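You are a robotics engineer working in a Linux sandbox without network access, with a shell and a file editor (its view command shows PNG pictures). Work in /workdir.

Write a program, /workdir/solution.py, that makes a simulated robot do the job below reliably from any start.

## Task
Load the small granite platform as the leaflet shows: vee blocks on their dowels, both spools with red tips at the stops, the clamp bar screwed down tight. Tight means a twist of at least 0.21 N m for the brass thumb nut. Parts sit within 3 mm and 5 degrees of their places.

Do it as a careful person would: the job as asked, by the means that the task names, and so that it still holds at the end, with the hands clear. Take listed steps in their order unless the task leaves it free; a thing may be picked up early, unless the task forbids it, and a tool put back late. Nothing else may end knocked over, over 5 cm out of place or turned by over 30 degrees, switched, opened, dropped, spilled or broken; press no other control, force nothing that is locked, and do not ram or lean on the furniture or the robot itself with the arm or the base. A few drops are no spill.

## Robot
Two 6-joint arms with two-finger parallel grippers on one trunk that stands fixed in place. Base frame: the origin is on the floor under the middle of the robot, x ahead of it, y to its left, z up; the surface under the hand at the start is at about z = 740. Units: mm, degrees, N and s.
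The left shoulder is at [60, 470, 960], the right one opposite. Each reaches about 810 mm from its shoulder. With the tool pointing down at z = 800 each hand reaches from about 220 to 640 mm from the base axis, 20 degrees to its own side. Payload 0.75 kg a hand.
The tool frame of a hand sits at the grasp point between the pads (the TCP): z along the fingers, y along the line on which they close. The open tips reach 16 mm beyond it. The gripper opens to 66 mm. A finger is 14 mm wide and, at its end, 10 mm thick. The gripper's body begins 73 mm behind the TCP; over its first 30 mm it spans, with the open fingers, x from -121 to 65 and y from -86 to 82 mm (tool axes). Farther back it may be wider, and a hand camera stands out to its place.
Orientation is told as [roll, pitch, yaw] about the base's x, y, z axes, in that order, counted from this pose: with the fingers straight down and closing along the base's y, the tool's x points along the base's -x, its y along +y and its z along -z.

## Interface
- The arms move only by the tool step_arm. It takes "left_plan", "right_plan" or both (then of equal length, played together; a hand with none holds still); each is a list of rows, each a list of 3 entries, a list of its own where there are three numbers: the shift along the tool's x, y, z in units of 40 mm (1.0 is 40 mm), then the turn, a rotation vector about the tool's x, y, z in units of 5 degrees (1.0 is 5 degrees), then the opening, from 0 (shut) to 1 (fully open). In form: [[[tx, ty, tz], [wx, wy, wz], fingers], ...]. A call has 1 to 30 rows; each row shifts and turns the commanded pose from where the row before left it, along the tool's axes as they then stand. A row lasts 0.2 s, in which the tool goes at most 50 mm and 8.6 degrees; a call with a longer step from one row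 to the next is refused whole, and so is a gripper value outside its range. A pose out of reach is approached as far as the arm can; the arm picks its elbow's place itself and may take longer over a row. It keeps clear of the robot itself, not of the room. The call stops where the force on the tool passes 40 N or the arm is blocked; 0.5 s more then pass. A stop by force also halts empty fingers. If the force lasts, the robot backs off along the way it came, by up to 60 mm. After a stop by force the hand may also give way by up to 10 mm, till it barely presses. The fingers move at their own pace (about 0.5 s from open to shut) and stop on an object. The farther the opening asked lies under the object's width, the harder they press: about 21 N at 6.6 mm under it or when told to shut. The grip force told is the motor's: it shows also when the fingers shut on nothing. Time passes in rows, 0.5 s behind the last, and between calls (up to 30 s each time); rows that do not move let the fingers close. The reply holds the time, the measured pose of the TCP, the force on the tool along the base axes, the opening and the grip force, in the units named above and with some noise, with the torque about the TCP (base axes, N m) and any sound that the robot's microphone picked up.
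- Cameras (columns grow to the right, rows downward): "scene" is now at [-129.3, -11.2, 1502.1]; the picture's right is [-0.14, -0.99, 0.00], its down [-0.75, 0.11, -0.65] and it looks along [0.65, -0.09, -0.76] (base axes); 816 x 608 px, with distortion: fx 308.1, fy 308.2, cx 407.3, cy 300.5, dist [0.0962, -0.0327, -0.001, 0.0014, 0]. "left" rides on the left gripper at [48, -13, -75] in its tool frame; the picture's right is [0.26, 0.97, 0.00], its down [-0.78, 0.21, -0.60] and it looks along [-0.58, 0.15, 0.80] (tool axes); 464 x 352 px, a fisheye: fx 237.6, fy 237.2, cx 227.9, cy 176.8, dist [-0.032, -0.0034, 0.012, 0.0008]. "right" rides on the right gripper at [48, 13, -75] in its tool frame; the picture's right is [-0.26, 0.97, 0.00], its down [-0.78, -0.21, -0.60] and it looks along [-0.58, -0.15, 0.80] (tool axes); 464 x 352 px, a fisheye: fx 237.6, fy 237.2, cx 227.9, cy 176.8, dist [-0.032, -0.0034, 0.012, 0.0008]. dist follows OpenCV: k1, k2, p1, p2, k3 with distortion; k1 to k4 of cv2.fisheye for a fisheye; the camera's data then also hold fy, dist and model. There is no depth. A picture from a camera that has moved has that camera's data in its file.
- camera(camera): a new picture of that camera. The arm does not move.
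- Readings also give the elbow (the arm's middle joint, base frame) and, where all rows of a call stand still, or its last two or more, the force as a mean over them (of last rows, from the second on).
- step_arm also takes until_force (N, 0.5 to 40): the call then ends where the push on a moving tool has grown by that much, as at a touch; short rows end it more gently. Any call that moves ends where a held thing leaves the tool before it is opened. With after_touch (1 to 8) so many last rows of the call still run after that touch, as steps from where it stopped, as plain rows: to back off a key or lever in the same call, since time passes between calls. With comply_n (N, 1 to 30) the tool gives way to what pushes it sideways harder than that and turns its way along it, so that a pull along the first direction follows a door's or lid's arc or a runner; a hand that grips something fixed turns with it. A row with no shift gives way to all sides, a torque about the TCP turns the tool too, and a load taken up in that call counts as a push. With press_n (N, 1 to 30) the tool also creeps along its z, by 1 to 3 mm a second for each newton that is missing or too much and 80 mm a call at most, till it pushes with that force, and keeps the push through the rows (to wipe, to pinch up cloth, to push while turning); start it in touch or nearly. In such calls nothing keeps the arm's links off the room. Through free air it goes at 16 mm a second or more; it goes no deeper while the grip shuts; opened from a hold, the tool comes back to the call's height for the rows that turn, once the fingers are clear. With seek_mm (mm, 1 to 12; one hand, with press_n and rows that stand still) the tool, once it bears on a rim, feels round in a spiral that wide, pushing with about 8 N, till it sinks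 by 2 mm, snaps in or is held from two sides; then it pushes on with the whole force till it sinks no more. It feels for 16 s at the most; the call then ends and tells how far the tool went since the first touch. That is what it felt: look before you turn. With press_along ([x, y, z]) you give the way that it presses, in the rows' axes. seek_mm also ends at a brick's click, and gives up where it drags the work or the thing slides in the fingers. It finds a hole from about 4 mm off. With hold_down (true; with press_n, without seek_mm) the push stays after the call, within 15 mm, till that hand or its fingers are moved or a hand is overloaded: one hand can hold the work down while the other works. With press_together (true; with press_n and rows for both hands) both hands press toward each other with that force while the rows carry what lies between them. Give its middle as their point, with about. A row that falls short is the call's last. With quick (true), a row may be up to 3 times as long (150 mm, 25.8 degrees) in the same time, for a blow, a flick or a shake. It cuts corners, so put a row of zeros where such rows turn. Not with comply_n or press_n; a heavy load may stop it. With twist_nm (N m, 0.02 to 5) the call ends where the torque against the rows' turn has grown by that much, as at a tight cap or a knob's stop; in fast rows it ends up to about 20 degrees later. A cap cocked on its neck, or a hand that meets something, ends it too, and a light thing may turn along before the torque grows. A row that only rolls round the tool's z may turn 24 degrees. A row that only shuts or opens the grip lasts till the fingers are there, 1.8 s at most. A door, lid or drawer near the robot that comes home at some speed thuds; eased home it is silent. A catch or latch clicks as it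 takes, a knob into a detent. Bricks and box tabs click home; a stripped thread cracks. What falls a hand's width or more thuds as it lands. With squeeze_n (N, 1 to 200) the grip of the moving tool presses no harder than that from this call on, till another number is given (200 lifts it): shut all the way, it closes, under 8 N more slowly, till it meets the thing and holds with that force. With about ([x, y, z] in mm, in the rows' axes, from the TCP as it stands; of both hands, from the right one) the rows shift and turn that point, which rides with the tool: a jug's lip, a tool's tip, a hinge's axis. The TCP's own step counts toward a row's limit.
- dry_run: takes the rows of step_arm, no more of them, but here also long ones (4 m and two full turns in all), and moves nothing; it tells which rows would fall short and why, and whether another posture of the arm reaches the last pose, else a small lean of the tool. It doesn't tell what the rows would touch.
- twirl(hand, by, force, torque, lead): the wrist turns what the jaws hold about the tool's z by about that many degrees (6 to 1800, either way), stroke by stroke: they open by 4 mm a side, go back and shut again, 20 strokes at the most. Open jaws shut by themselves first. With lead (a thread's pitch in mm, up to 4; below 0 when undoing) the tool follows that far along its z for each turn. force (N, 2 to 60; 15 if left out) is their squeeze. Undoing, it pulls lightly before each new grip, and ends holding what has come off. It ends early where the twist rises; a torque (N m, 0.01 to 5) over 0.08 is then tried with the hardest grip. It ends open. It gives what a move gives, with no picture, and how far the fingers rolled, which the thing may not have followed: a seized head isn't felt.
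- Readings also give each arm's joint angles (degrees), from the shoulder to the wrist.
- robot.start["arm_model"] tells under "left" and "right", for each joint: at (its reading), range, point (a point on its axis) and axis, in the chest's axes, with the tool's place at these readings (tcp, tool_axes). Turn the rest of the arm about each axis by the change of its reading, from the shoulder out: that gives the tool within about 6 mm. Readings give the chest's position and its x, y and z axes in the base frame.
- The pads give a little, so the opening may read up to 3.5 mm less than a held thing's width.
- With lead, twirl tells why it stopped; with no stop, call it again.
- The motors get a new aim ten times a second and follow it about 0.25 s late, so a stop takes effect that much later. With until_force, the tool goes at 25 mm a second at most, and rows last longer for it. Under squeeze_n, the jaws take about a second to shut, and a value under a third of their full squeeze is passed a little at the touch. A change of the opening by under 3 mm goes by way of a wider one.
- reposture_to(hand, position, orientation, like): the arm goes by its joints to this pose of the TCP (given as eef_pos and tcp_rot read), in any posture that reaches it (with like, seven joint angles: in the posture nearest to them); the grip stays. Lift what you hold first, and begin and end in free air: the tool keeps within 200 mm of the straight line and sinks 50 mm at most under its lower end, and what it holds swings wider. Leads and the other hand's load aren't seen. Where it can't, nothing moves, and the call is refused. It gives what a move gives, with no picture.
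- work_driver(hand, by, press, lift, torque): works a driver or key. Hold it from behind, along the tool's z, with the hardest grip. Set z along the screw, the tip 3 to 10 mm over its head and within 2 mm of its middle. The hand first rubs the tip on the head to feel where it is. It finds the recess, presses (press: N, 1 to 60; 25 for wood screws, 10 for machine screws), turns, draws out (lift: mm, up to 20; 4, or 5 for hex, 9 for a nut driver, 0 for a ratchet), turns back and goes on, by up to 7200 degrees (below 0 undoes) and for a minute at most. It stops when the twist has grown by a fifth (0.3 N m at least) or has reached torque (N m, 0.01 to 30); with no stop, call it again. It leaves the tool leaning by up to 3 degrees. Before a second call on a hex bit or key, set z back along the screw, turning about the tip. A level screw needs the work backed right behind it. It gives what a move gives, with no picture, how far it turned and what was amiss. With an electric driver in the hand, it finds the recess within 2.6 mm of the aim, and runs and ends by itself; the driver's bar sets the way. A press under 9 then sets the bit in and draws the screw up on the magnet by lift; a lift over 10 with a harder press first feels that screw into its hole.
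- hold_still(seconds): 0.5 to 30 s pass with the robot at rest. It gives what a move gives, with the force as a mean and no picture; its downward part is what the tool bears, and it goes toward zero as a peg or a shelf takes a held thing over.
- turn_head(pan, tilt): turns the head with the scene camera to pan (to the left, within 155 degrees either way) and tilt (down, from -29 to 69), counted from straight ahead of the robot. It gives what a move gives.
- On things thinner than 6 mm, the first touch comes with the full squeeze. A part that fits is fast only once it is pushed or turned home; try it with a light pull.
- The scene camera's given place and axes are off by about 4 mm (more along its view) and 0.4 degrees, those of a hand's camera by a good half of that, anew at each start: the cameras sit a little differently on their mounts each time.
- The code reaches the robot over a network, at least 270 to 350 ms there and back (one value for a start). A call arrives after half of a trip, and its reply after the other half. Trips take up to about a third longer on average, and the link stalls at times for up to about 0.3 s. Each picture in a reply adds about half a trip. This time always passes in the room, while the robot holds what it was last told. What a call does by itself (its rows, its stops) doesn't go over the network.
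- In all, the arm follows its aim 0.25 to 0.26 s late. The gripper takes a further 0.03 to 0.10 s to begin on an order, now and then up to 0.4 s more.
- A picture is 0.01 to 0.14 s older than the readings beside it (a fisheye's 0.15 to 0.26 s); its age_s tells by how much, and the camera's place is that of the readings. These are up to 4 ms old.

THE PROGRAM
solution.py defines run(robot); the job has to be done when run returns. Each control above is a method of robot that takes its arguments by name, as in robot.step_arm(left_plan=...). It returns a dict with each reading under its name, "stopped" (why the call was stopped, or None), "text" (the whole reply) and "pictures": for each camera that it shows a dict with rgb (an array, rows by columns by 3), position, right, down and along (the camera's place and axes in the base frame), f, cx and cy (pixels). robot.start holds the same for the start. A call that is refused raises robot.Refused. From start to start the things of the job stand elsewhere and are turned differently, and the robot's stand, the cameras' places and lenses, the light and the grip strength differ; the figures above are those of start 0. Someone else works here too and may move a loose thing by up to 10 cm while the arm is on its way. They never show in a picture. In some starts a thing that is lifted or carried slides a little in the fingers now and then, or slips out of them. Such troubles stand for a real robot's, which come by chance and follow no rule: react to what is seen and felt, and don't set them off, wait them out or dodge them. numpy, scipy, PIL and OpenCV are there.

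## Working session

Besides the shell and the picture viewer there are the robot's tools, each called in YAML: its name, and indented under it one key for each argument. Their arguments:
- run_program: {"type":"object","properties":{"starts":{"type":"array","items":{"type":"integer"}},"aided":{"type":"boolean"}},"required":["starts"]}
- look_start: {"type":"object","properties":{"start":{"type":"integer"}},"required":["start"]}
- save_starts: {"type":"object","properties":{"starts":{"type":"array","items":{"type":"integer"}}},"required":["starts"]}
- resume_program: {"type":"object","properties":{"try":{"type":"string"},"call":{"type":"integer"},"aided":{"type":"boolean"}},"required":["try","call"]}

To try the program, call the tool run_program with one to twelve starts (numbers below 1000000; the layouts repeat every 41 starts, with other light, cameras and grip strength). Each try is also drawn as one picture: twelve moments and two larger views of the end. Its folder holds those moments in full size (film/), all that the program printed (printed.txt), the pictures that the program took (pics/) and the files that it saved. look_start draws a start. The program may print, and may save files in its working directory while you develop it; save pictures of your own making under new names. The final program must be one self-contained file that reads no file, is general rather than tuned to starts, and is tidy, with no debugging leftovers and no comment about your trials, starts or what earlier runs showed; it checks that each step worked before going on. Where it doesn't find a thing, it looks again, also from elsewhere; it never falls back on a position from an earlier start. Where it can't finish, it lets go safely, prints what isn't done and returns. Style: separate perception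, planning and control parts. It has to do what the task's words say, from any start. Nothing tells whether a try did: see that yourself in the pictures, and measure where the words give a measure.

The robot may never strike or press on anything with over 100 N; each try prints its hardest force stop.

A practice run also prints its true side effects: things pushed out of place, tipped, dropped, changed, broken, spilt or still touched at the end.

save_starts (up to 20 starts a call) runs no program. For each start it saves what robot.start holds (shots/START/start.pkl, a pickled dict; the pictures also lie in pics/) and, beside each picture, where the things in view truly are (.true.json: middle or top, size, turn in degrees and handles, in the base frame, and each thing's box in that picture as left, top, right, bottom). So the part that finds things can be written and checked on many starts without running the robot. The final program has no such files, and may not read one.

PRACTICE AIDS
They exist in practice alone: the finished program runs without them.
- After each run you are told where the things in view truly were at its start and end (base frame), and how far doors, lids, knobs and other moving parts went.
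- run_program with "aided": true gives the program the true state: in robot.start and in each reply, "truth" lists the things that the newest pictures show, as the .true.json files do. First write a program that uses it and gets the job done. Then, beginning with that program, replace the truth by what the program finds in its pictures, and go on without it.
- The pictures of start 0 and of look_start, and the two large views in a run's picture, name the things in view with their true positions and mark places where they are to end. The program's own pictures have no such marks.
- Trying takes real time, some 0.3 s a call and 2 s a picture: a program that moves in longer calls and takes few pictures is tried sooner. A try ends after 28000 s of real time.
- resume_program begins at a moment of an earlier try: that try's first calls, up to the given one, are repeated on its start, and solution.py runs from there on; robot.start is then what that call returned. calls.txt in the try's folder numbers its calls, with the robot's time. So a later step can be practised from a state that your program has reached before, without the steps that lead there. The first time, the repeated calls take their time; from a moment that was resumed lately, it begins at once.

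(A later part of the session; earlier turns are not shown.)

```bash
cd /workdir && cat src/c_planning.py
```

```text
# ======================================================================================
# Planning: obstacles, grips, ways of the arm
# ======================================================================================

def skin(corners, spacing):
    """Points all over a convex piece."""
    corners = np.asarray(corners, float)
    points = [corners]
    for a, b, c in corners[ConvexHull(corners).simplices]:
        n = int(2 * max(norm(a - b), norm(b - c), norm(c - a)) / spacing) + 1
        i, j = np.array([(i, j) for i in range(n + 1) for j in range(n + 1 - i)]).T[..., None] / n
        points.append(a + (b - a) * i + (c - a) * j)
    points = np.concatenate(points)
    _, first = np.unique((points / spacing).round(), axis=0, return_index=True)
    return np.r_[corners, points[first]]


FINGER_SKIN = np.concatenate([skin(piece, spacing) for piece, spacing in zip(finger_pieces(), (4.5, 9, 12))])
BODY_SKIN = np.concatenate([skin(box(-22, 22, -86, 86, -103, -73), 11), skin(box(-121, -22, -24, 24, -135, -82), 11),
                            skin(box(-38, 38, -38, 38, -240, -103), 25)])
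CAMERA_SKIN = skin([(x, y, z) for x, z in ((41, -80), (55, -70), (65, -84), (51, -95)) for y in (2, 26)], 7)


def hand_skin(side, opening):
    """Points on a hand in its tool frame, and the room to be left round each."""
    finger = FINGER_SKIN + [0, opening / 2, 0]
    points = np.concatenate([finger, finger * [1, -1, 1], BODY_SKIN, CAMERA_SKIN * [1, -SIDES[side], 1]])
    return points, np.interp(-points[:, 2], [-12, 20, 75, 130], [1.0, 1.8, 3, 7])


@functools.lru_cache(maxsize=None)
def part_skin(kind):
    return np.concatenate([skin(box(*bounds[:6]), 7) for bounds in kind.bulk])


class Obstacles:
    """Boxes and cylinders that the hands keep clear of."""

    def __init__(self, placed):
        self.placed = placed
        bounds = np.array([b[:6] for _, b in placed], float).reshape(-1, 3, 2)
        self.frames = np.array([inv(pose @ shift(b.mean(1))) for (pose, _), b in zip(placed, bounds)])
        self.halves = (bounds[..., 1] - bounds[..., 0]) / 2
        self.round = np.array([len(b) > 6 for _, b in placed])

    @classmethod
    def of(cls, room, without=None):
        fixed = [(-2000, 2000, -2000, 2000, -400, -68), (-90, 90, -150, 150, -68, -12), (-68, 68, -115, 115, -12, 0)]
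        for s in (-1, 1):
            y = s * STUD_Y
            fixed += [(-8, 8, y - 8, y + 8, 0, POST_TOP, True), (-4, 4, y - 4, y + 4, 0, STUD_TOP, True),
                      (STOP_X, 64, s * SLOT - 6, s * SLOT + 6, 0, 35)]
            fixed += [(x - 3, x + 3, s * d - 3, s * d + 3, 0, DOWEL_TOP, True) for x in (-SLOT, SLOT) for d in (16, 60)]
        placed = [(room.platform, bounds) for bounds in fixed]
        placed += [(room.leaflet, (-8, 60, -220, 220, -30, 315)), (np.eye(4), STAND)]
        placed += [(room.pallet, (-78, 78, -38, 38, 0, 35))] * (room.pallet is not None)
        for part in room.parts(without):
            placed += [(part.pose, bounds) for bounds in part.kind.bulk]
            placed += [(part.pose, (-18, 18, -18, 18, 20, 58, True))] * part.in_pocket
        return cls(placed)

    def plus(self, pose, bulk):
        return Obstacles(self.placed + [(pose, bounds) for bounds in bulk])

    def distances(self, points, which=slice(None)):
        frames, halves = self.frames[which], self.halves[which]
        local = np.abs(points @ frames[:, :3, :3].transpose(0, 2, 1) + frames[:, None, :3, 3])
        round_ = self.round[which]
        local[round_, :, 0], local[round_, :, 1] = np.hypot(local[round_, :, 0], local[round_, :, 1]), 0
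        out = local - halves[:, None]
        most = np.maximum(np.maximum(out[..., 0], out[..., 1]), out[..., 2])
        np.maximum(out, 0, out=out)
        return np.sqrt(np.einsum('ijk,ijk->ij', out, out)) + np.minimum(most, 0)

    def gaps(self, pose, points):
        """The room, up to 25 mm, round each of the points that ride on a pose."""
        points = carry(pose, points)
        near = self.distances(points[::25]).min(1) < 60
        return self.distances(points, near).min(0, initial=25.0)

    def clearance(self, pose, points, margins):
        return (self.gaps(pose, points) - margins).min()


def effort(calibration, tools):
    """How awkward tool poses are for an arm; infinite where it cannot take them."""
    q, left = calibration.joints(tools)
    tilt = deg(np.arccos(np.clip(-tools[..., 2, 2], -1, 1)))
    leeway = deg(calibration.model.leeway(q))
    cost = (tilt / 50) ** 2 + np.maximum(0, 2.5 - left / 13) ** 2 + np.maximum(0, 1.1 - leeway / 16) ** 2
    cost += 0.5 * np.maximum(0, 4 - leeway) ** 2
    return np.where((left > 4) & (leeway > 0.3) & (tilt < 72), cost, np.inf)


def backed_off(tool, distance):
    """The pose from which an empty hand comes in: back along the fingers and up."""
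    return shift(unit(np.array([0, 0, 1.0]) - 1.5 * tool[:3, 2]) * distance) @ tool


class Station:
    """The ways in which one hand can grip a part at one pose, and lift it by `rise`.

    `gap` is the room on either side of the part between the open fingers; where it is `cramped`, they may lean.
    """

    def __init__(self, hand, kind, pose, rise, gap, obstacles, stopover=False, cramped=False):
        self.hand, self.kind, self.pose, self.rise, self.gap, self.obstacles = hand, kind, pose, rise, gap, obstacles
        self.stopover = stopover
        twins, leans = kind.twins, len(LEANS) if cramped and not kind.round else 1
        if kind.round and abs(pose[2, 2]) < 0.9:
            pose = pose @ turn(2, np.arctan2(-pose[2, 0], pose[2, 1]))
            twins = twins[::12] if stopover else twins
        self.tools = np.concatenate([(pose @ twins)[:, None] @ grips for grips in kind.leaning[:leans]])
        self.costs = np.full(self.tools.shape[:2], np.inf)
        down = self.tools[..., 2, 2] < -0.3
        tools = self.tools[down]
        self.costs[down] = (effort(hand.calibration, tools) + effort(hand.calibration, shift(0, 0, rise) @ tools)) / 2
        self.costs += np.repeat(25 * LEANS[:leans] ** 2, len(twins))[:, None]
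        self.checked = np.zeros(self.costs.shape, bool)
        self.with_part = None

    def confirm(self, grip):
        """Whether the cheapest way with this grip is known to be clear; if it is not known, it is checked."""
        way = self.costs[:, grip].argmin(), grip
        if self.checked[way]:
            return True
        self.checked[way] = True
        self.with_part = self.with_part or self.obstacles.plus(self.pose, self.kind.bulk)
        points, margins = hand_skin(self.hand.side, self.kind.widths[grip] + 2 * self.gap)
        tool, room = self.tools[way], 3.0
        for distance in (0, 12, 26, 45):
            room = min(room, (self.with_part.gaps(backed_off(tool, distance), points) / margins).min())
            if room < 0.6:
                break
        reachable = room >= 0.6 and np.isfinite(effort(self.hand.calibration, backed_off(tool, 45)))
        self.costs[way] += 0.4 * (3 - room) ** 2 + 15 * max(1 - room, 0) if reachable else np.inf
        return False


class Leg:
    """One carry by one hand, from a station to another one."""

    def __init__(self, part, start, end, seat):
        self.part, self.start, self.end, self.seat, self.hand = part, start, end, seat, start.hand
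        self.grip = 0

    def cost(self):
        """The cost of the best grip; stopovers are many, and are not checked for room yet."""
        while True:
            costs = self.start.costs.min(0) + self.end.costs.min(0) + self.part.kind.grip_costs
            self.grip = costs.argmin()
            if np.isinf(costs[self.grip]) or all(s.confirm(self.grip) for s in (self.end, self.start) if not s.stopover):
                return costs[self.grip]

    def confirm(self):
        return self.end.confirm(self.grip) and self.start.confirm(self.grip)

    def pose_at(self, station):
        return station.tools[station.costs[:, self.grip].argmin(), self.grip] @ inv(self.part.kind.grips[self.grip])


def free_places(room, kind, obstacles, rests):
    """Poses on the open table at which a part may be laid down to be gripped anew, each with a cost."""
    x0, y0, _ = room.platform[:3, 3]
    spots = grid_of(x0 + np.arange(-205, 40, 24.0), y0 + np.arange(-336, 400, 24.0), TABLE_Z + 25)
    spots = spots[obstacles.distances(spots, slice(1, None)).min(0) > 40]
    chance, points, places = np.random.default_rng(len(spots)), part_skin(kind)[::3], []
    for k in chance.integers(len(spots), size=600 if len(spots) else 0):
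        rest = rests[chance.integers(len(rests))]
        pose = shift(spots[k, 0], spots[k, 1], TABLE_Z) @ turn(2, chance.uniform(-np.pi, np.pi)) @ rest
        placed = carry(pose, points)
        gap = obstacles.distances(placed, slice(1, None)).min()
        edge = min(placed[:, 0].min() - (x0 - 270), placed[:, 1].min() - (y0 - 410))
        if gap > 22 and edge > 25:
            rolls = kind.round and abs(pose[2, 2]) < 0.9
            places.append((pose, 25 / gap + (25 + 60 * rolls) / edge + 1.0 * rolls * abs(pose[1, 2])))
    return places[:260]


def plate_places(room, obstacles):
    """Poses between the dowels at which one hand may leave a vee block for the other, each with a cost."""
    poses = [room.platform @ shift(0, y, 0) @ turn(2, yaw) for y in (-24, 0, 24) for yaw in rad(np.arange(0, 180, 15))]
    gaps = [obstacles.distances(carry(pose, part_skin(VEE)), slice(3, None)).min() for pose in poses]
    return [(pose, 25 / gap + 0.3) for pose, gap in zip(poses, gaps) if gap > 10]


def rise_of(part):
    """How far a part has to be lifted to be free of what it lies in."""
    if part.on_platform:
        return 32.0
    return 30.0 if part.in_pocket else 15.0


def pick_stations(room, hands, part, shun, cramped=False):
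    """Both hands' ways to grip a loose part; `shun` lists grips that failed, which are then thought less of."""
    obstacles = Obstacles.of(room, without=part)
    gap = 4.0 if part.on_platform or cramped else 6.5
    stations = [Station(hand, part.kind, part.pose, rise_of(part), gap, obstacles, cramped=cramped) for hand in hands]
    for station in stations:
        for hand, kind, tool in shun:
            if hand is station.hand and kind is part.kind:
                alike = np.einsum('...ij,ij', station.tools[..., :3, :3], tool[:3, :3]) > 2.9
                station.costs += 1.5 * (alike & (norm(station.tools[..., :3, 3] - tool[:3, 3], axis=-1) < 40))
    return stations


def stopovers(hands, kind, obstacles, places):
    """For each free place, its cost and both hands' ways to grip a part there."""
    return [(cost, [Station(hand, kind, pose, rise_of(Part(kind, pose)), 6.5, obstacles, stopover=True) for hand in hands])
            for pose, cost in places]


def plan_carry(room, hands, parts, seat, shun=(), reluctance=0.0):
    """The first leg of the easiest way to bring one of the parts to a seat, directly or by way of a stopover."""
    kind, target = seat.kind, room.platform @ seat.pose
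    routes = [(part, pick_stations(room, hands, part, shun),
               [Station(hand, kind, target, seat.rise + 4, 3.5, Obstacles.of(room, without=part)) for hand in hands])
              for part in parts]
    options = [(0.0, [Leg(part, start, end, seat)]) for part, starts, ends in routes for start, end in zip(starts, ends)]
    direct = cheapest(options)
    if direct is not None and direct.total < 2.5 + reluctance:
        return direct
    obstacles = Obstacles.of(room, without=parts[0] if len(parts) == 1 else None)
    places = free_places(room, kind, obstacles, kind.rests[:1]) + (plate_places(room, obstacles) if kind is VEE else [])
    for cost, stops in stopovers(hands, kind, obstacles, places):
        options += [(0.7 + reluctance + cost, [Leg(part, start, stops[i], None), Leg(part, stops[j], end, seat)])
                    for part, starts, ends in routes for i, start in enumerate(starts) for j, end in enumerate(ends)]
    return cheapest(options) or plan_clearing(room, hands, parts[0], shun)


def plan_clearing(room, hands, part, shun=()):
    """A leg that brings a part to the open table, lying as usefully as it can."""
    obstacles = Obstacles.of(room, without=part)
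    picks = [(2.0 * cramped, pick_stations(room, hands, part, shun, cramped)) for cramped in (False, True)]
    for rest in part.kind.rests[:1 if part.kind is SPOOL else 2]:
        places = stopovers(hands, part.kind, obstacles, free_places(room, part.kind, obstacles, [rest]))
        leg = cheapest([(extra + cost, [Leg(part, start, stop, None)])
                        for cost, stops in places for extra, starts in picks for start, stop in zip(starts, stops)])
        if leg is not None:
            return leg
    raise Setback(f'no grip on the {part.kind.name} was found')


def plan_lay_down(hand):
    """A pose on the open table for the held part, however it sits in the fingers."""
    kind, obstacles = hand.part.kind, Obstacles.of(hand.room)
    points, margins = hand_skin(hand.side, hand.opening + 12)
    hanging = tool_pose([0, 0, 0]) @ hand.held
    hanging[2, 3] -= min(carry(hanging, kind.shape.corners)[:, 2].min(), -TIP[2] - 4)
    for rest in kind.rests[:1 if kind is SPOOL else 2] + [hanging]:
        places = free_places(hand.room, kind, obstacles, [rest])
        poses = [(pose @ twin, cost) for pose, cost in places for twin in (kind.twins[:1] if rest is hanging else kind.twins)]
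        tools = np.array([pose for pose, _ in poses]).reshape(-1, 4, 4) @ inv(hand.held)
        costs = (effort(hand.calibration, tools) + [cost for _, cost in poses]
                 + norm(tools[:, :3, 3] - hand.tool[:3, 3], axis=1) / 300)
        for k in np.argsort(costs)[:150]:
            if costs[k] < 8 and min(obstacles.clearance(backed_off(tools[k], d), points, margins) for d in (0, 20, 45)) > 0:
                return poses[k][0]
    raise Setback(f'there is no place to lay the {kind.name} down')


def plan_first_turn(hand, tool, stud):
    """Poses that turn a held nut clockwise about its stud, as far as the arm has room for."""
    obstacles, tools = Obstacles.of(hand.room), [tool]
    for angle in rad(np.arange(6, 91, 6)):
        turned = turned_about(tool, turn(2, -angle), stud)
        q, left = hand.calibration.joints(turned)
        if left < 16 or hand.model.leeway(q) < rad(3) or obstacles.clearance(turned, *hand_skin(hand.side, NUT_OPENING)) < 1:
            break
        tools.append(turned)
    return tools


STROKE_STEP = rad(6)
NUT_OPENING = 40.0


def plan_strokes(room, hands, nut):
    """The hand that can sweep widest round a nut on its stud, and its poses, clockwise, in the nut's frame."""
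    obstacles, seat = Obstacles.of(room, without=nut), shift(nut.pose[0, 3], nut.pose[1, 3], PLATE_Z + BAR_TOP)
    headings = np.array([turn(2, -angle) for angle in np.arange(0, 2 * np.pi - 1e-6, STROKE_STEP)])
    best = (0.0, None, None)
    for hand in hands:
        points, margins = hand_skin(hand.side, NUT_OPENING)
        for tilt in range(-55, 56, 5):
            sweep = headings @ NUT.grips[tilt // 5]
            q, left = hand.calibration.joints(seat @ sweep)
            free = (left > 20) & (hand.model.leeway(q) > rad(4))
            free[free] = [obstacles.clearance(tool, points, margins) > 0.5 for tool in seat @ sweep[free]]
            smooth = free & np.roll(free, -1) & (np.abs(np.roll(q, -1, 0) - q).max(1) < 3.5 * STROKE_STEP)
            for first in np.nonzero(smooth)[0]:
                count = np.r_[np.roll(smooth, -first)[:30], False].argmin()
                merit = count * (1 - (tilt / 75) ** 2) + 0.01 * np.roll(left, -first)[:count + 1].min()
                if count >= 4 and merit > best[0]:
                    best = merit, hand, np.roll(sweep, -first, 0)[:count + 1]
    if best[1] is None:
        raise Setback('no hand has room to turn the nut')
    return best[1:]


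def cheapest(options):
    """The first leg of the cheapest option; an option's grips are checked for room only when it is in the lead."""
    queue = [(0.0, k) for k in range(len(options))]
    for _ in range(60000):
        if not queue:
            break
        bound, k = heapq.heappop(queue)
        extra, legs = options[k]
        cost = extra + sum(leg.cost() for leg in legs)
        if cost <= bound + 1e-9 and all(leg.confirm() for leg in legs[::-1]):
            legs[0].total = cost
            return legs[0]
        if np.isfinite(cost):
            heapq.heappush(queue, (cost, k))
    return None


def tool_pose(position, tilt=0.0, heading=0.0, roll=0.0):
    """The fingers point down, leaning by `tilt` toward `heading`."""
    return shift(position) @ turn(2, heading) @ turn(1, -tilt) @ turn(2, roll) @ turn(1, np.pi)


def plan_view(hand, obstacles, point, distance, heading=None, tilt=0.0):
    """A pose from which the hand's camera sees a point clear of the open fingers, as near as can be to a wish."""
    model = hand.calibration.model
    outward = np.arctan2(*(point - model.shoulder)[1::-1])
    heading = outward if heading is None else heading
    spot = inv(hand.calibration.mount)[:3, 3] + distance * unit(np.array([-0.3, 0.15 * SIDES[hand.side], 1]))
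    wishes = np.array([(t, outward + h, r) for t in rad(np.arange(0, 56, 8)) for h in rad(np.arange(-90, 91, 15))
                       for r in rad([-40, 0, 40])])
    tools = np.array([tool_pose(point, *wish) @ shift(-spot) for wish in wishes])
    costs = effort(hand.calibration, tools) + (wishes[:, 1] - heading) ** 2 + 4 * (wishes[:, 0] - tilt) ** 2
    costs += 0.3 * np.abs(wishes[:, 2])
    for k in np.argsort(costs)[:80]:
        if np.isfinite(costs[k]) and obstacles.clearance(tools[k], *hand_skin(hand.side, FULL_OPENING)) > 14:
            return tools[k]
    return None


def raised(calibration, q, height):
    """The joints with the tool lifted to a height, and drawn in as far as the arm's length calls for."""
    model, tool = calibration.model, calibration.tool(q)
    tool = shift(0, 0, max(height - tool[2, 3], 0)) @ tool
    wrist = carry(tool, [0, 0, -model.HAND]) - model.shoulder
    out = norm(wrist[:2])
    spare = np.sqrt(max(592 ** 2 - wrist[2] ** 2, 1)) - out
    lifted = calibration.joints(shift(*(wrist[:2] / out * min(spare, 0)), 0) @ tool)[0]
    if abs(lifted[3] - q[3]) > rad(25):     # a nearly straight wrist would whip round
        lifted[3:] = q[3:]
    return np.clip(lifted, model.LOW + rad(3), model.HIGH - rad(3))


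def way_room(calibration, obstacles, waypoints, points, margins, wish, least):
    """By how much a way keeps the distance `wish`, unless that is under `least`; next to its ends less is asked."""
    tools = []
    for a, b in zip(waypoints, waypoints[1:]):
        count = int(np.abs((b - a) * [650, 650, 500, 250, 250, 130]).max() / 14) + 1
        tools += [calibration.tool(a + (b - a) * k / count) for k in range(count)]
    tools.append(calibration.tool(waypoints[-1]))
    first, last = (obstacles.clearance(tools[k], points, margins) for k in (0, -1))
    gone = np.r_[0, np.cumsum(norm(np.diff([tool[:3, 3] for tool in tools], axis=0), axis=1))] * wish / 120
    asked = np.minimum(np.minimum(first + gone, last + gone[-1] - gone) - 3, wish)
    room = np.inf
    for k in np.argsort(np.arange(len(tools)) % 5, kind='stable'):
        room = min(room, obstacles.clearance(tools[k], points, margins) - asked[k])
        if room < least:
            break
    return room


def plan_way(hand, obstacles, start, goal, points, margins):
    """Joint waypoints from one posture to another, as low over the things in between as may be."""
    calibration, ways = hand.calibration, [[goal]]
    for rung, height in itertools.product((400, 60), (800, 850, 890, 915, 940, 975, 1010)):
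        down_to_start, last = ([raised(calibration, q, z) for z in np.arange(height, calibration.tool(q)[2, 3] + 8, -rung)]
                               for q in (start, goal))
        first = down_to_start[::-1]
        ways += [way + [goal] for way in ([last, first, first + last] if first and last else [first + last]) if way]
        ways += [first + [hand.home] + last + [goal]] * (height > 950)
    for wish in (14, 5):
        best = (-4.0, None)
        for way in ways:
            room = way_room(calibration, obstacles, [start] + way, points, margins, wish, best[0])
            if room >= 0:
                return way
            best = max(best, (room, way), key=lambda found: found[0])
        if best[1] is not None:
            return best[1]
    raise Setback(f'no clear way for the {hand.side} hand')
```

```bash
cd /workdir && cat src/d_control.py src/f_job.py
```

```text
# ======================================================================================
# Control
# ======================================================================================

def note(*words):
    """Development trace."""


class Link:
    """The robot with its newest readings."""

    def __init__(self, robot):
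        self.robot, self.readings = robot, dict(robot.start)

    def call(self, name, **arguments):
        try:
            reply = getattr(self.robot, name)(**arguments)
        except self.robot.Refused as refusal:
            raise Setback(f'{name} was refused: {refusal}') from None
        self.readings.update(reply)
        return reply

    def picture(self, camera):
        return Picture(self.call('camera', camera=camera)['pictures'][camera])


class Arm:
    """Moves one arm along joint paths and makes up for the sag and friction of its joints."""

    SAG = rad([0, 0.19, 0.08, 0, 0.17, 0])          # for each N m of the arm's own weight
    GIVE = rad([1.0, 0.22, 0.25, 0.7, 1.2, 4.0])    # for each N m from outside

    def __init__(self, link, side):
        self.link, self.side, self.model = link, side, Kinematics(side)
        self.goal = self.q              # where the motors' aim takes the joints if nothing is in the way
        self.slack = np.zeros(6)        # how far the aim is ahead of that, within the joints' friction
        self.command = self.aim(self.goal, self.slack)
        self.fingers = FULL_OPENING

    def reading(self, name):
        return np.array(self.link.readings[f'{self.side}_{name}'], float)

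    @property
    def read_pose(self):
        rotation = Rotation.from_euler('xyz', self.reading('tcp_rot'), degrees=True).as_matrix()
        return frame(rotation * [-1, 1, -1], self.reading('eef_pos'))

    @property
    def q(self):
        return self.model.solve(self.read_pose)[0]

    @property
    def opening(self):
        return float(self.reading('opening'))

    def friction(self, q):
        """How far an aim has to be ahead before the joint slides."""
        return rad([0.15, 0.53, 0.4, 0.1, 0.21, 0.12] + np.abs(self.model.load(q)) * [0, 0.08, 0, 0, 0, 0])

    def aim(self, goal, ahead):
        return self.model.pose(goal + ahead - self.SAG * self.model.load(goal))

    def bend(self, goal, push):
        """How far the joints give way when the tool pushes with a force, given in N along the base's axes."""
        tool, points, axes = self.model.chain(goal)
        return self.GIVE * (np.cross(axes, tool[:3, 3] - points) @ push) / 1000

    def take_stock(self):
        """In free air: go on from the joints' readings, and put a part of what they are off down to the aim."""
        q = self.q
        off = untwist(inv(self.model.pose(self.goal)) @ self.read_pose)
        note('      stock', off[:3], deg(off[3:]), deg(q - self.goal), self.side, 'J', (deg([q, self.goal, self.slack, self.friction(q)]).round(2).tolist()))
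        size = norm(off[:3]) / 5 + deg(norm(off[3:]))
        self.command = self.command @ twist(off * np.clip(0.2 + 0.3 * size, 0.35, 0.8))
        self.goal, self.slack = q, self.model.solve(self.command)[0] + self.SAG * self.model.load(q) - q

    def rows_to(self, goal, keenness=8.0, push=None, stride=1.0):
        """The rows that take the joints to a goal, where the tool is to `push` on what it touches."""
        band = self.friction(goal)
        self.slack = np.clip(self.slack + np.clip(keenness * (goal - self.goal), -2 * band, 2 * band), -band, band)
        a, b = self.command, self.aim(goal, self.slack + (0 if push is None else self.bend(goal, push)))
        self.goal, self.command, step = goal, b, untwist(inv(a) @ b)
        ways = [a] + between(a, b, int(max(norm(step[:3]) / 47, deg(norm(step[3:])) / 8.2) / stride) + 1)
        steps = [untwist(inv(c) @ d) for c, d in zip(ways, ways[1:])]
        return [[(s[:3] / 40).tolist(), (deg(s[3:]) / 5).tolist(), self.fingers / FULL_OPENING] for s in steps]

    def finger_rows(self, *openings):
        self.fingers = float(np.clip(openings[-1], 0, FULL_OPENING))
        return [[[0, 0, 0], [0, 0, 0], float(np.clip(opening / FULL_OPENING, 0, 1))] for opening in openings]

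    def send(self, rows, **options):
        """Play rows; tells why the robot stopped, if it did."""
        for k in range(0, len(rows), 30):
            stopped = self.link.call('step_arm', **{self.side + '_plan': rows[k:k + 30]}, **options)['stopped']
            if stopped:
                self.start_afresh()
                return stopped
        return None

    def play(self, goals, keenness=8.0, pushes=None, **options):
        pushes = pushes or [None] * len(goals)
        return self.send([row for goal, push in zip(goals, pushes) for row in self.rows_to(goal, keenness, push)], **options)

    def relax(self):
        """Aim at the place where the joints are, so that the tool stops pushing on what it touches."""
        self.goal, self.slack = self.q, self.friction(self.q) * [0, 1, 0, 0, 0, 0]
        self.play([self.goal])

    def start_afresh(self):
        """After a stop the robot's aim is the pose that it reads."""
        self.goal, self.slack, self.command = self.q, self.SAG * self.model.load(self.q), self.read_pose

    def follow(self, goal, pace, **options):
        """Go straight, in the joints, to a goal at about `pace` mm a row."""
        start = self.goal
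        ways = [self.model.pose(start + (goal - start) * s) for s in np.linspace(0, 1, 7)]
        steps = np.array([untwist(inv(a) @ b) for a, b in zip(ways, ways[1:])])
        size = 6 * max(norm(steps[:, :3], axis=1).max(), 250 * norm(steps[:, 3:], axis=1).max())
        count = int(max(size, 200 * np.abs(goal - start).max()) / pace) + 1
        return self.play([start + (goal - start) * k / count for k in range(1, count + 1)], **options)

    def set_fingers(self, opening):
        self.send(self.finger_rows(opening))

    def close_on(self, width):
        """Shut the fingers, slowly where they meet a thing of about this width."""
        self.send(self.finger_rows(width + 2, width - 3, 0))


class Hand(Arm):
    """An arm with its camera, moving to true poses in the room."""

    def __init__(self, link, side):
        super().__init__(link, side)
        self.home = self.model.solve(tool_pose([320, 270 * SIDES[side], 1000]))[0]
        self.parking = self.model.solve(tool_pose([290, 430 * SIDES[side], 1010]))[0]
        self.room = self.calibration = None
        self.part = None                # the part between the fingers
        self.gripped = self.held = None     # its pose in the tool's frame when it was gripped, and as last seen

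    @property
    def tool(self):
        return self.calibration.tool(self.q)

    def joints(self, tool, point=PAD):
        """The readings for a pose; at the end of its reach the tool leans outward a little, about a point."""
        pivot = carry(tool, point)
        axis = unit(np.cross(tool[:3, 2], pivot - self.model.shoulder))
        for lean in rad(np.arange(0, 6.1, 0.5)):
            q, left = self.calibration.joints(turned_about(tool, twist(np.r_[0, 0, 0, axis * lean]), pivot))
            if left > 3 and self.model.leeway(q) > rad(-1):
                return q
        raise Setback(f'a pose is out of the {self.side} hand\'s reach')

    def look(self):
        return Sight(self.link.picture(self.side), self.calibration, self.opening + 2.0 * (self.part is not None),
                     self.room)

    def skin(self):
        points, margins = hand_skin(self.side, max(self.opening, self.fingers))
        if self.part is None:
            return points, margins
        load = carry(self.held, part_skin(self.part.kind))
        return np.r_[points, load], np.r_[margins, np.full(len(load), 2.0)]

    def free_move(self, goal, pace):
        self.take_stock()
        stopped = self.follow(goal, pace)
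        if stopped:
            raise Setback(f'the {self.side} hand stopped: {stopped}')

    def travel(self, goal):
        """Go round the things in the room to a posture."""
        self.calibration.local = np.eye(4)
        way = plan_way(self, Obstacles.of(self.room), self.q, goal, *self.skin())
        for k, waypoint in enumerate(way):
            near = norm(self.calibration.tool(waypoint)[:3, 3] - self.tool[:3, 3]) < 140 and k in (0, len(way) - 1)
            self.free_move(waypoint, 18 if near else 34 if self.part is None else 28)

    def park(self):
        if np.abs(self.q - self.parking).max() > rad(4):
            self.travel(self.parking)

    def miss(self, tool, point=PAD):
        """How far a point of the tool, and the tool's turn, are from where they are to be; in the tool's axes."""
        return untwist(shift(-np.asarray(point)) @ inv(self.tool) @ tool @ shift(point))

    def nudge(self, tool, point=PAD):
        """One short step in free air toward a pose; what is right already is left as it is."""
        self.take_stock()
        miss = self.miss(tool, point)
        if norm(miss[:3]) > 5 or norm(miss[3:]) > rad(3):
            stopped = self.follow(self.joints(tool, point), 8)
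        else:
            slope = self.model.jacobian(self.goal)
            slope[:3] += np.cross(slope[3:].T, point).T
            weigh = np.kron(np.eye(2), self.tool[:3, :3]) * np.r_[1, 1, 0.4, [1 / rad(0.6)] * 3][:, None]
            slope, miss = weigh @ slope, weigh @ miss
            change = np.linalg.solve(slope.T @ slope + np.eye(6) / rad(2.0) ** 2, slope.T @ miss)
            stopped = self.play([self.goal + change], keenness=25)
        if stopped:
            raise Setback(f'the {self.side} hand met something: {stopped}')

    def settle(self, tool, tolerance):
        """Come to rest at a pose in free air."""
        for attempt in range(4):
            miss = self.miss(tool)
            miss, turned = self.tool[:3, :3] @ miss[:3] * [1, 1, 0.6], deg(norm(miss[3:]))
            if norm(miss) < tolerance and turned < tolerance:
                return
            if attempt > 1 and norm(miss) > 5:
                raise Setback(f'the {self.side} hand does not get to its place')
            self.nudge(tool)

    def glide(self, tools, **options):
        """Pass through poses, one a row, going on from the last aim whatever the tool touches."""
        return self.play([self.joints(tool) for tool in tools], **options)


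# ======================================================================================
# The job
# ======================================================================================

PLACERS = {VEE: seat_on_pins, SPOOL: seat_spool, BAR: seat_on_pins, NUT: start_nut}
LOOKOUTS = [(20, -200), (20, 200), (0, 0), (-130, 0), (130, -170), (130, 170), (-170, -280), (-170, 280), (60, -380), (60, 420)]
MOST_SETBACKS = 24


class Job:
    def __init__(self, robot):
        self.link = Link(robot)
        self.hands = [Hand(self.link, side) for side in SIDES]
        self.room = None
        self.tight = set()          # the seats whose nuts are tight
        self.review_due = False
        self.grip, self.shun = [], []

    # ---- looking

    def set_up(self):
        for hand in self.hands:
            get_ready(hand)
        for pan, tilt in ((None, None), (0, 48), (15, 42), (-15, 42)):
            if pan is not None:
                self.link.call('turn_head', pan=pan, tilt=tilt)
            picture = self.link.picture('scene')
            platform = find_platform(picture)
            if platform is not None:
                break
        else:
            raise Setback('the platform is not in sight')
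        self.room = Room(platform, find_leaflet(picture, platform))
        self.survey(picture)
        for hand in self.hands:
            hand.room = self.room
        for hand in self.hands:
            calibrate(self.use(hand))

    def survey(self, picture):
        """List the loose things anew from a picture of the scene camera.

        That camera tells heights badly and does not see behind things: there, what a hand has seen still counts.
        """
        room, camera = self.room, picture.pose
        known, room.loose = [part for part in room.loose if part.seen_closely], []
        others = room.bodies(camera)
        for part in [part for kind in KINDS for part in find_parts(picture, camera, room, kind, others)]:
            same = [old for old in known if old.kind is part.kind and meets(old, camera, unit(part.mark - camera[:3, 3]))]
            known = [old for old in known if old not in same]
            room.loose.append(same[0] if same and (same[0].on_platform or part.on_platform) else part)
        pallet = find_pallet(picture, room.platform, [part for part in room.loose if part.in_pocket])
        room.pallet = room.pallet if pallet is None else pallet
        for part in known:
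            if room.lacks(part.kind) and is_hidden(part, camera, others):
                room.loose.append(part)
        note('survey', [(p.kind.name, p.middle.round().tolist(), round(p.pose[2, 2])) for p in room.loose],
             None if room.pallet is None else room.pallet[:2, 3])

    def parts_in(self, sight, kind, near=None):
        """Find the loose parts of a kind in a hand's picture, measure each closely and keep it on the list."""
        room, found = self.room, []
        others = sight.covers + room.bodies(sight.camera, without_loose=kind)
        for seen in find_parts(sight.picture, sight.camera, room, kind, others, near):
            part = next((old for old in room.loose if old not in found and old.could_be(seen)), seen)
            spread = [4, 4, 6, 10, 10, 5] if seen.on_platform else [3, 3, 1, 0.5, 0.5, 4]
            fit = sight.measure(part, spread, [seen.pose] + seen.lookalikes + [part.pose] * (part is not seen))
            note('  found', kind.name, round(fit.share, 2), fit.count, seen.middle, carry(fit.pose, kind.middle), fit.pose[2])
            if fit.share > 0.35:
                part.pose = shift(0, 0, max(TABLE_Z - carry(fit.pose, kind.shape.corners)[:, 2].min(), 0)) @ fit.pose
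                part.seen_closely = True
                room.loose += [part] * (part is seen)
                found.append(part)
        return found

    def inspect(self, hand, part):
        """Measure a loose part from near by."""
        sight = look_at(self.use(hand), part.middle, 190)
        if sight is None:
            return
        if part.on_platform:
            sight.locate_hand()
            fit = sight.measure(part, [3, 3, 4, 5, 5, 4])
            if fit.share > part.kind.least_share + 0.15:
                part.pose, part.seen_closely = fit.pose, True
                return
        if part not in self.parts_in(sight, part.kind, part.mark):
            self.room.loose.remove(part)
            raise Setback(f'the {part.kind.name} is not where it was')

    def search(self, kind):
        """Look round the platform with the hands' cameras for parts that the scene camera does not show."""
        for x, y in LOOKOUTS:
            point = carry(self.room.platform, [x, y, TABLE_Z - PLATE_Z])
            sight = look_at(self.use(self.nearest(point)), point, 260)
            if sight is not None:
                self.parts_in(sight, kind)
            if not self.room.lacks(kind):
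                return
        raise Setback(f'a {kind.name} is not to be found')

    def views_of_platform(self):
        middle = self.room.platform[:3, 3] + [0, 0, 20]
        first = self.nearest(middle)
        for hand in [first] + [other for other in self.hands if other is not first]:
            outward = np.arctan2(*(middle - hand.model.shoulder)[1::-1])
            for swing, tilt in ((0, 15), (50 * SIDES[hand.side], 35)):
                sight = look_at(self.use(hand), middle, 190, outward + rad(swing), rad(tilt))
                if sight is not None and sight.locate_hand():
                    yield sight

    def review(self, seats, sights):
        """Make sure that parts are in their seats; those that are not, and what lies on them, count as loose again."""
        doubts = {seat: [] for seat in seats}
        for sight in sights:
            for seat in list(doubts):
                fit, verdict = sight.check_seat(seat)
                if verdict:
                    del doubts[seat]
                elif verdict is not None:
                    doubts[seat].append(fit)
            if not doubts:
                break
        wrong = [seat for seat, fits in doubts.items() if len(fits) > 1]
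        for seat in wrong:
            part, fit = self.room.seated.pop(seat), max(doubts[seat], key=lambda fit: fit.share)
            self.tight.discard(seat)
            if fit.share > part.kind.least_share:
                part.pose = fit.pose
                self.room.loose.append(part)
        return not wrong

    # ---- handling

    def nearest(self, point):
        return min(self.hands, key=lambda hand: norm(hand.model.shoulder - point))

    def use(self, hand):
        for other in self.hands:
            if other is not hand:
                other.park()
        return hand

    def take(self, leg):
        hand, kind = self.use(leg.hand), leg.part.kind
        note('leg', kind.name, hand.side, leg.grip // 72, leg.grip % 72 * 5, leg.seat and leg.seat.name, round(leg.total, 1))
        self.grip = [(hand, kind, leg.pose_at(leg.start) @ kind.grips[leg.grip])]
        pick(hand, leg)

    def fetch(self, seat):
        """Pick up a part for a seat, by way of the table if need be; gives the leg that ends at the seat."""
        parts = [part for part in self.room.loose if part.kind is seat.kind]
        parts = [part for part in parts if part.on_platform][:1] or parts
        for reluctance in (0, 3, 6, 12):
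            leg = plan_carry(self.room, self.hands, parts, seat, self.shun, reluctance)
            self.inspect(leg.hand, leg.part)
            leg = plan_carry(self.room, self.hands, [leg.part], seat, self.shun, reluctance)
            self.take(leg)
            if leg.seat:
                return leg
            parts = [lay_down(leg.hand, leg.pose_at(leg.end))]
        raise Setback(f'the {seat.kind.name} does not get to its seat')

    def fill(self, seat):
        leg = self.fetch(seat)
        part = PLACERS[seat.kind](leg.hand, seat, leg.pose_at(leg.end))
        self.room.loose.remove(part)
        part.pose = shift(0, 0, THREAD_START * (seat.kind is NUT)) @ self.room.platform @ seat.pose
        self.room.seated[seat] = part
        sight = leg.hand.look()
        sight.locate_hand(False)
        if not self.review([seat], itertools.chain([sight], self.views_of_platform())):
            raise Setback(f'the {seat.name} is not in its seat')
        self.grip = []

    def clear_away(self, part):
        self.inspect(self.nearest(part.middle), part)
        leg = plan_clearing(self.room, self.hands, part, self.shun)
        self.take(leg)
        lay_down(leg.hand, leg.pose_at(leg.end))

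    def tighten(self, seat):
        nut = self.room.seated[seat]
        hand, sweep = plan_strokes(self.room, self.hands, nut)
        screw_down(self.use(hand), nut, sweep)
        self.tight.add(seat)

    def recover(self):
        """Free the hands and look at everything anew."""
        self.shun, self.grip = self.shun + self.grip, []
        for hand in self.hands:
            come_free(hand)
        for hand in self.hands:
            hand.park()
        self.survey(self.link.picture('scene'))
        self.review_due = bool(self.room.seated)

    def step(self):
        """Do the next thing that is to be done; tells whether the job is complete."""
        room = self.room
        empty = [seat for seat in SEATS if seat not in room.seated]
        slack = [seat for seat in room.seated if seat.kind is NUT and seat not in self.tight]
        lacking = [kind for kind in KINDS if room.lacks(kind)]
        if self.review_due:
            if not self.review(list(room.seated), self.views_of_platform()):
                raise Setback('a part has left its seat')
            self.review_due = False
        elif lacking:
            self.search(lacking[0])
        elif slack:
            self.tighten(slack[0])
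            self.review_due = not empty
        elif not empty:
            return True
        else:
            on_top = [seat for seat in room.seated if empty[0] in seat.rests_on]
            strays = [part for part in room.loose if part.on_platform and part.kind is not empty[0].kind]
            if on_top:
                self.unload(on_top[-1])
            elif strays:
                self.clear_away(strays[0])
            else:
                self.fill(empty[0])
                self.review_due = len(empty) > 1 and empty[1].kind is BAR
        return False

    def unload(self, seat):
        """Take a part off again, so as to get at a seat under it."""
        part = self.room.seated.pop(seat)
        self.room.loose.append(part)
        self.clear_away(part)

    def work(self):
        self.set_up()
        setbacks, shaken = 0, False
        for _ in range(200):
            try:
                if shaken:
                    self.recover()
                shaken = False
                if self.step():
                    return
            except Setback as setback:
                print(f'setback: {setback}')
                note('SETBACK', setback)
                setbacks, shaken = setbacks + 1, True
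                if setbacks > MOST_SETBACKS:
                    return

    def finish(self):
        """Leave the hands empty and clear, and tell what is not done."""
        for hand in self.hands:
            try:
                if hand.room is not None:
                    come_free(hand)
                    hand.park()
            except Setback as setback:
                print(f'setback: {setback}')
        seated = self.room.seated if self.room else {}
        left = [f'the {seat.name} is not in place' for seat in SEATS if seat not in seated]
        left += [f'the {seat.name} is not tight' for seat in seated if seat.kind is NUT and seat not in self.tight]
        print('not done: ' + '; '.join(left) if left else 'The platform is loaded and both nuts are tight.')


def run(robot):
    job = Job(robot)
    try:
        job.work()
    except Setback as setback:
        print(f'setback: {setback}')
    job.finish()
```

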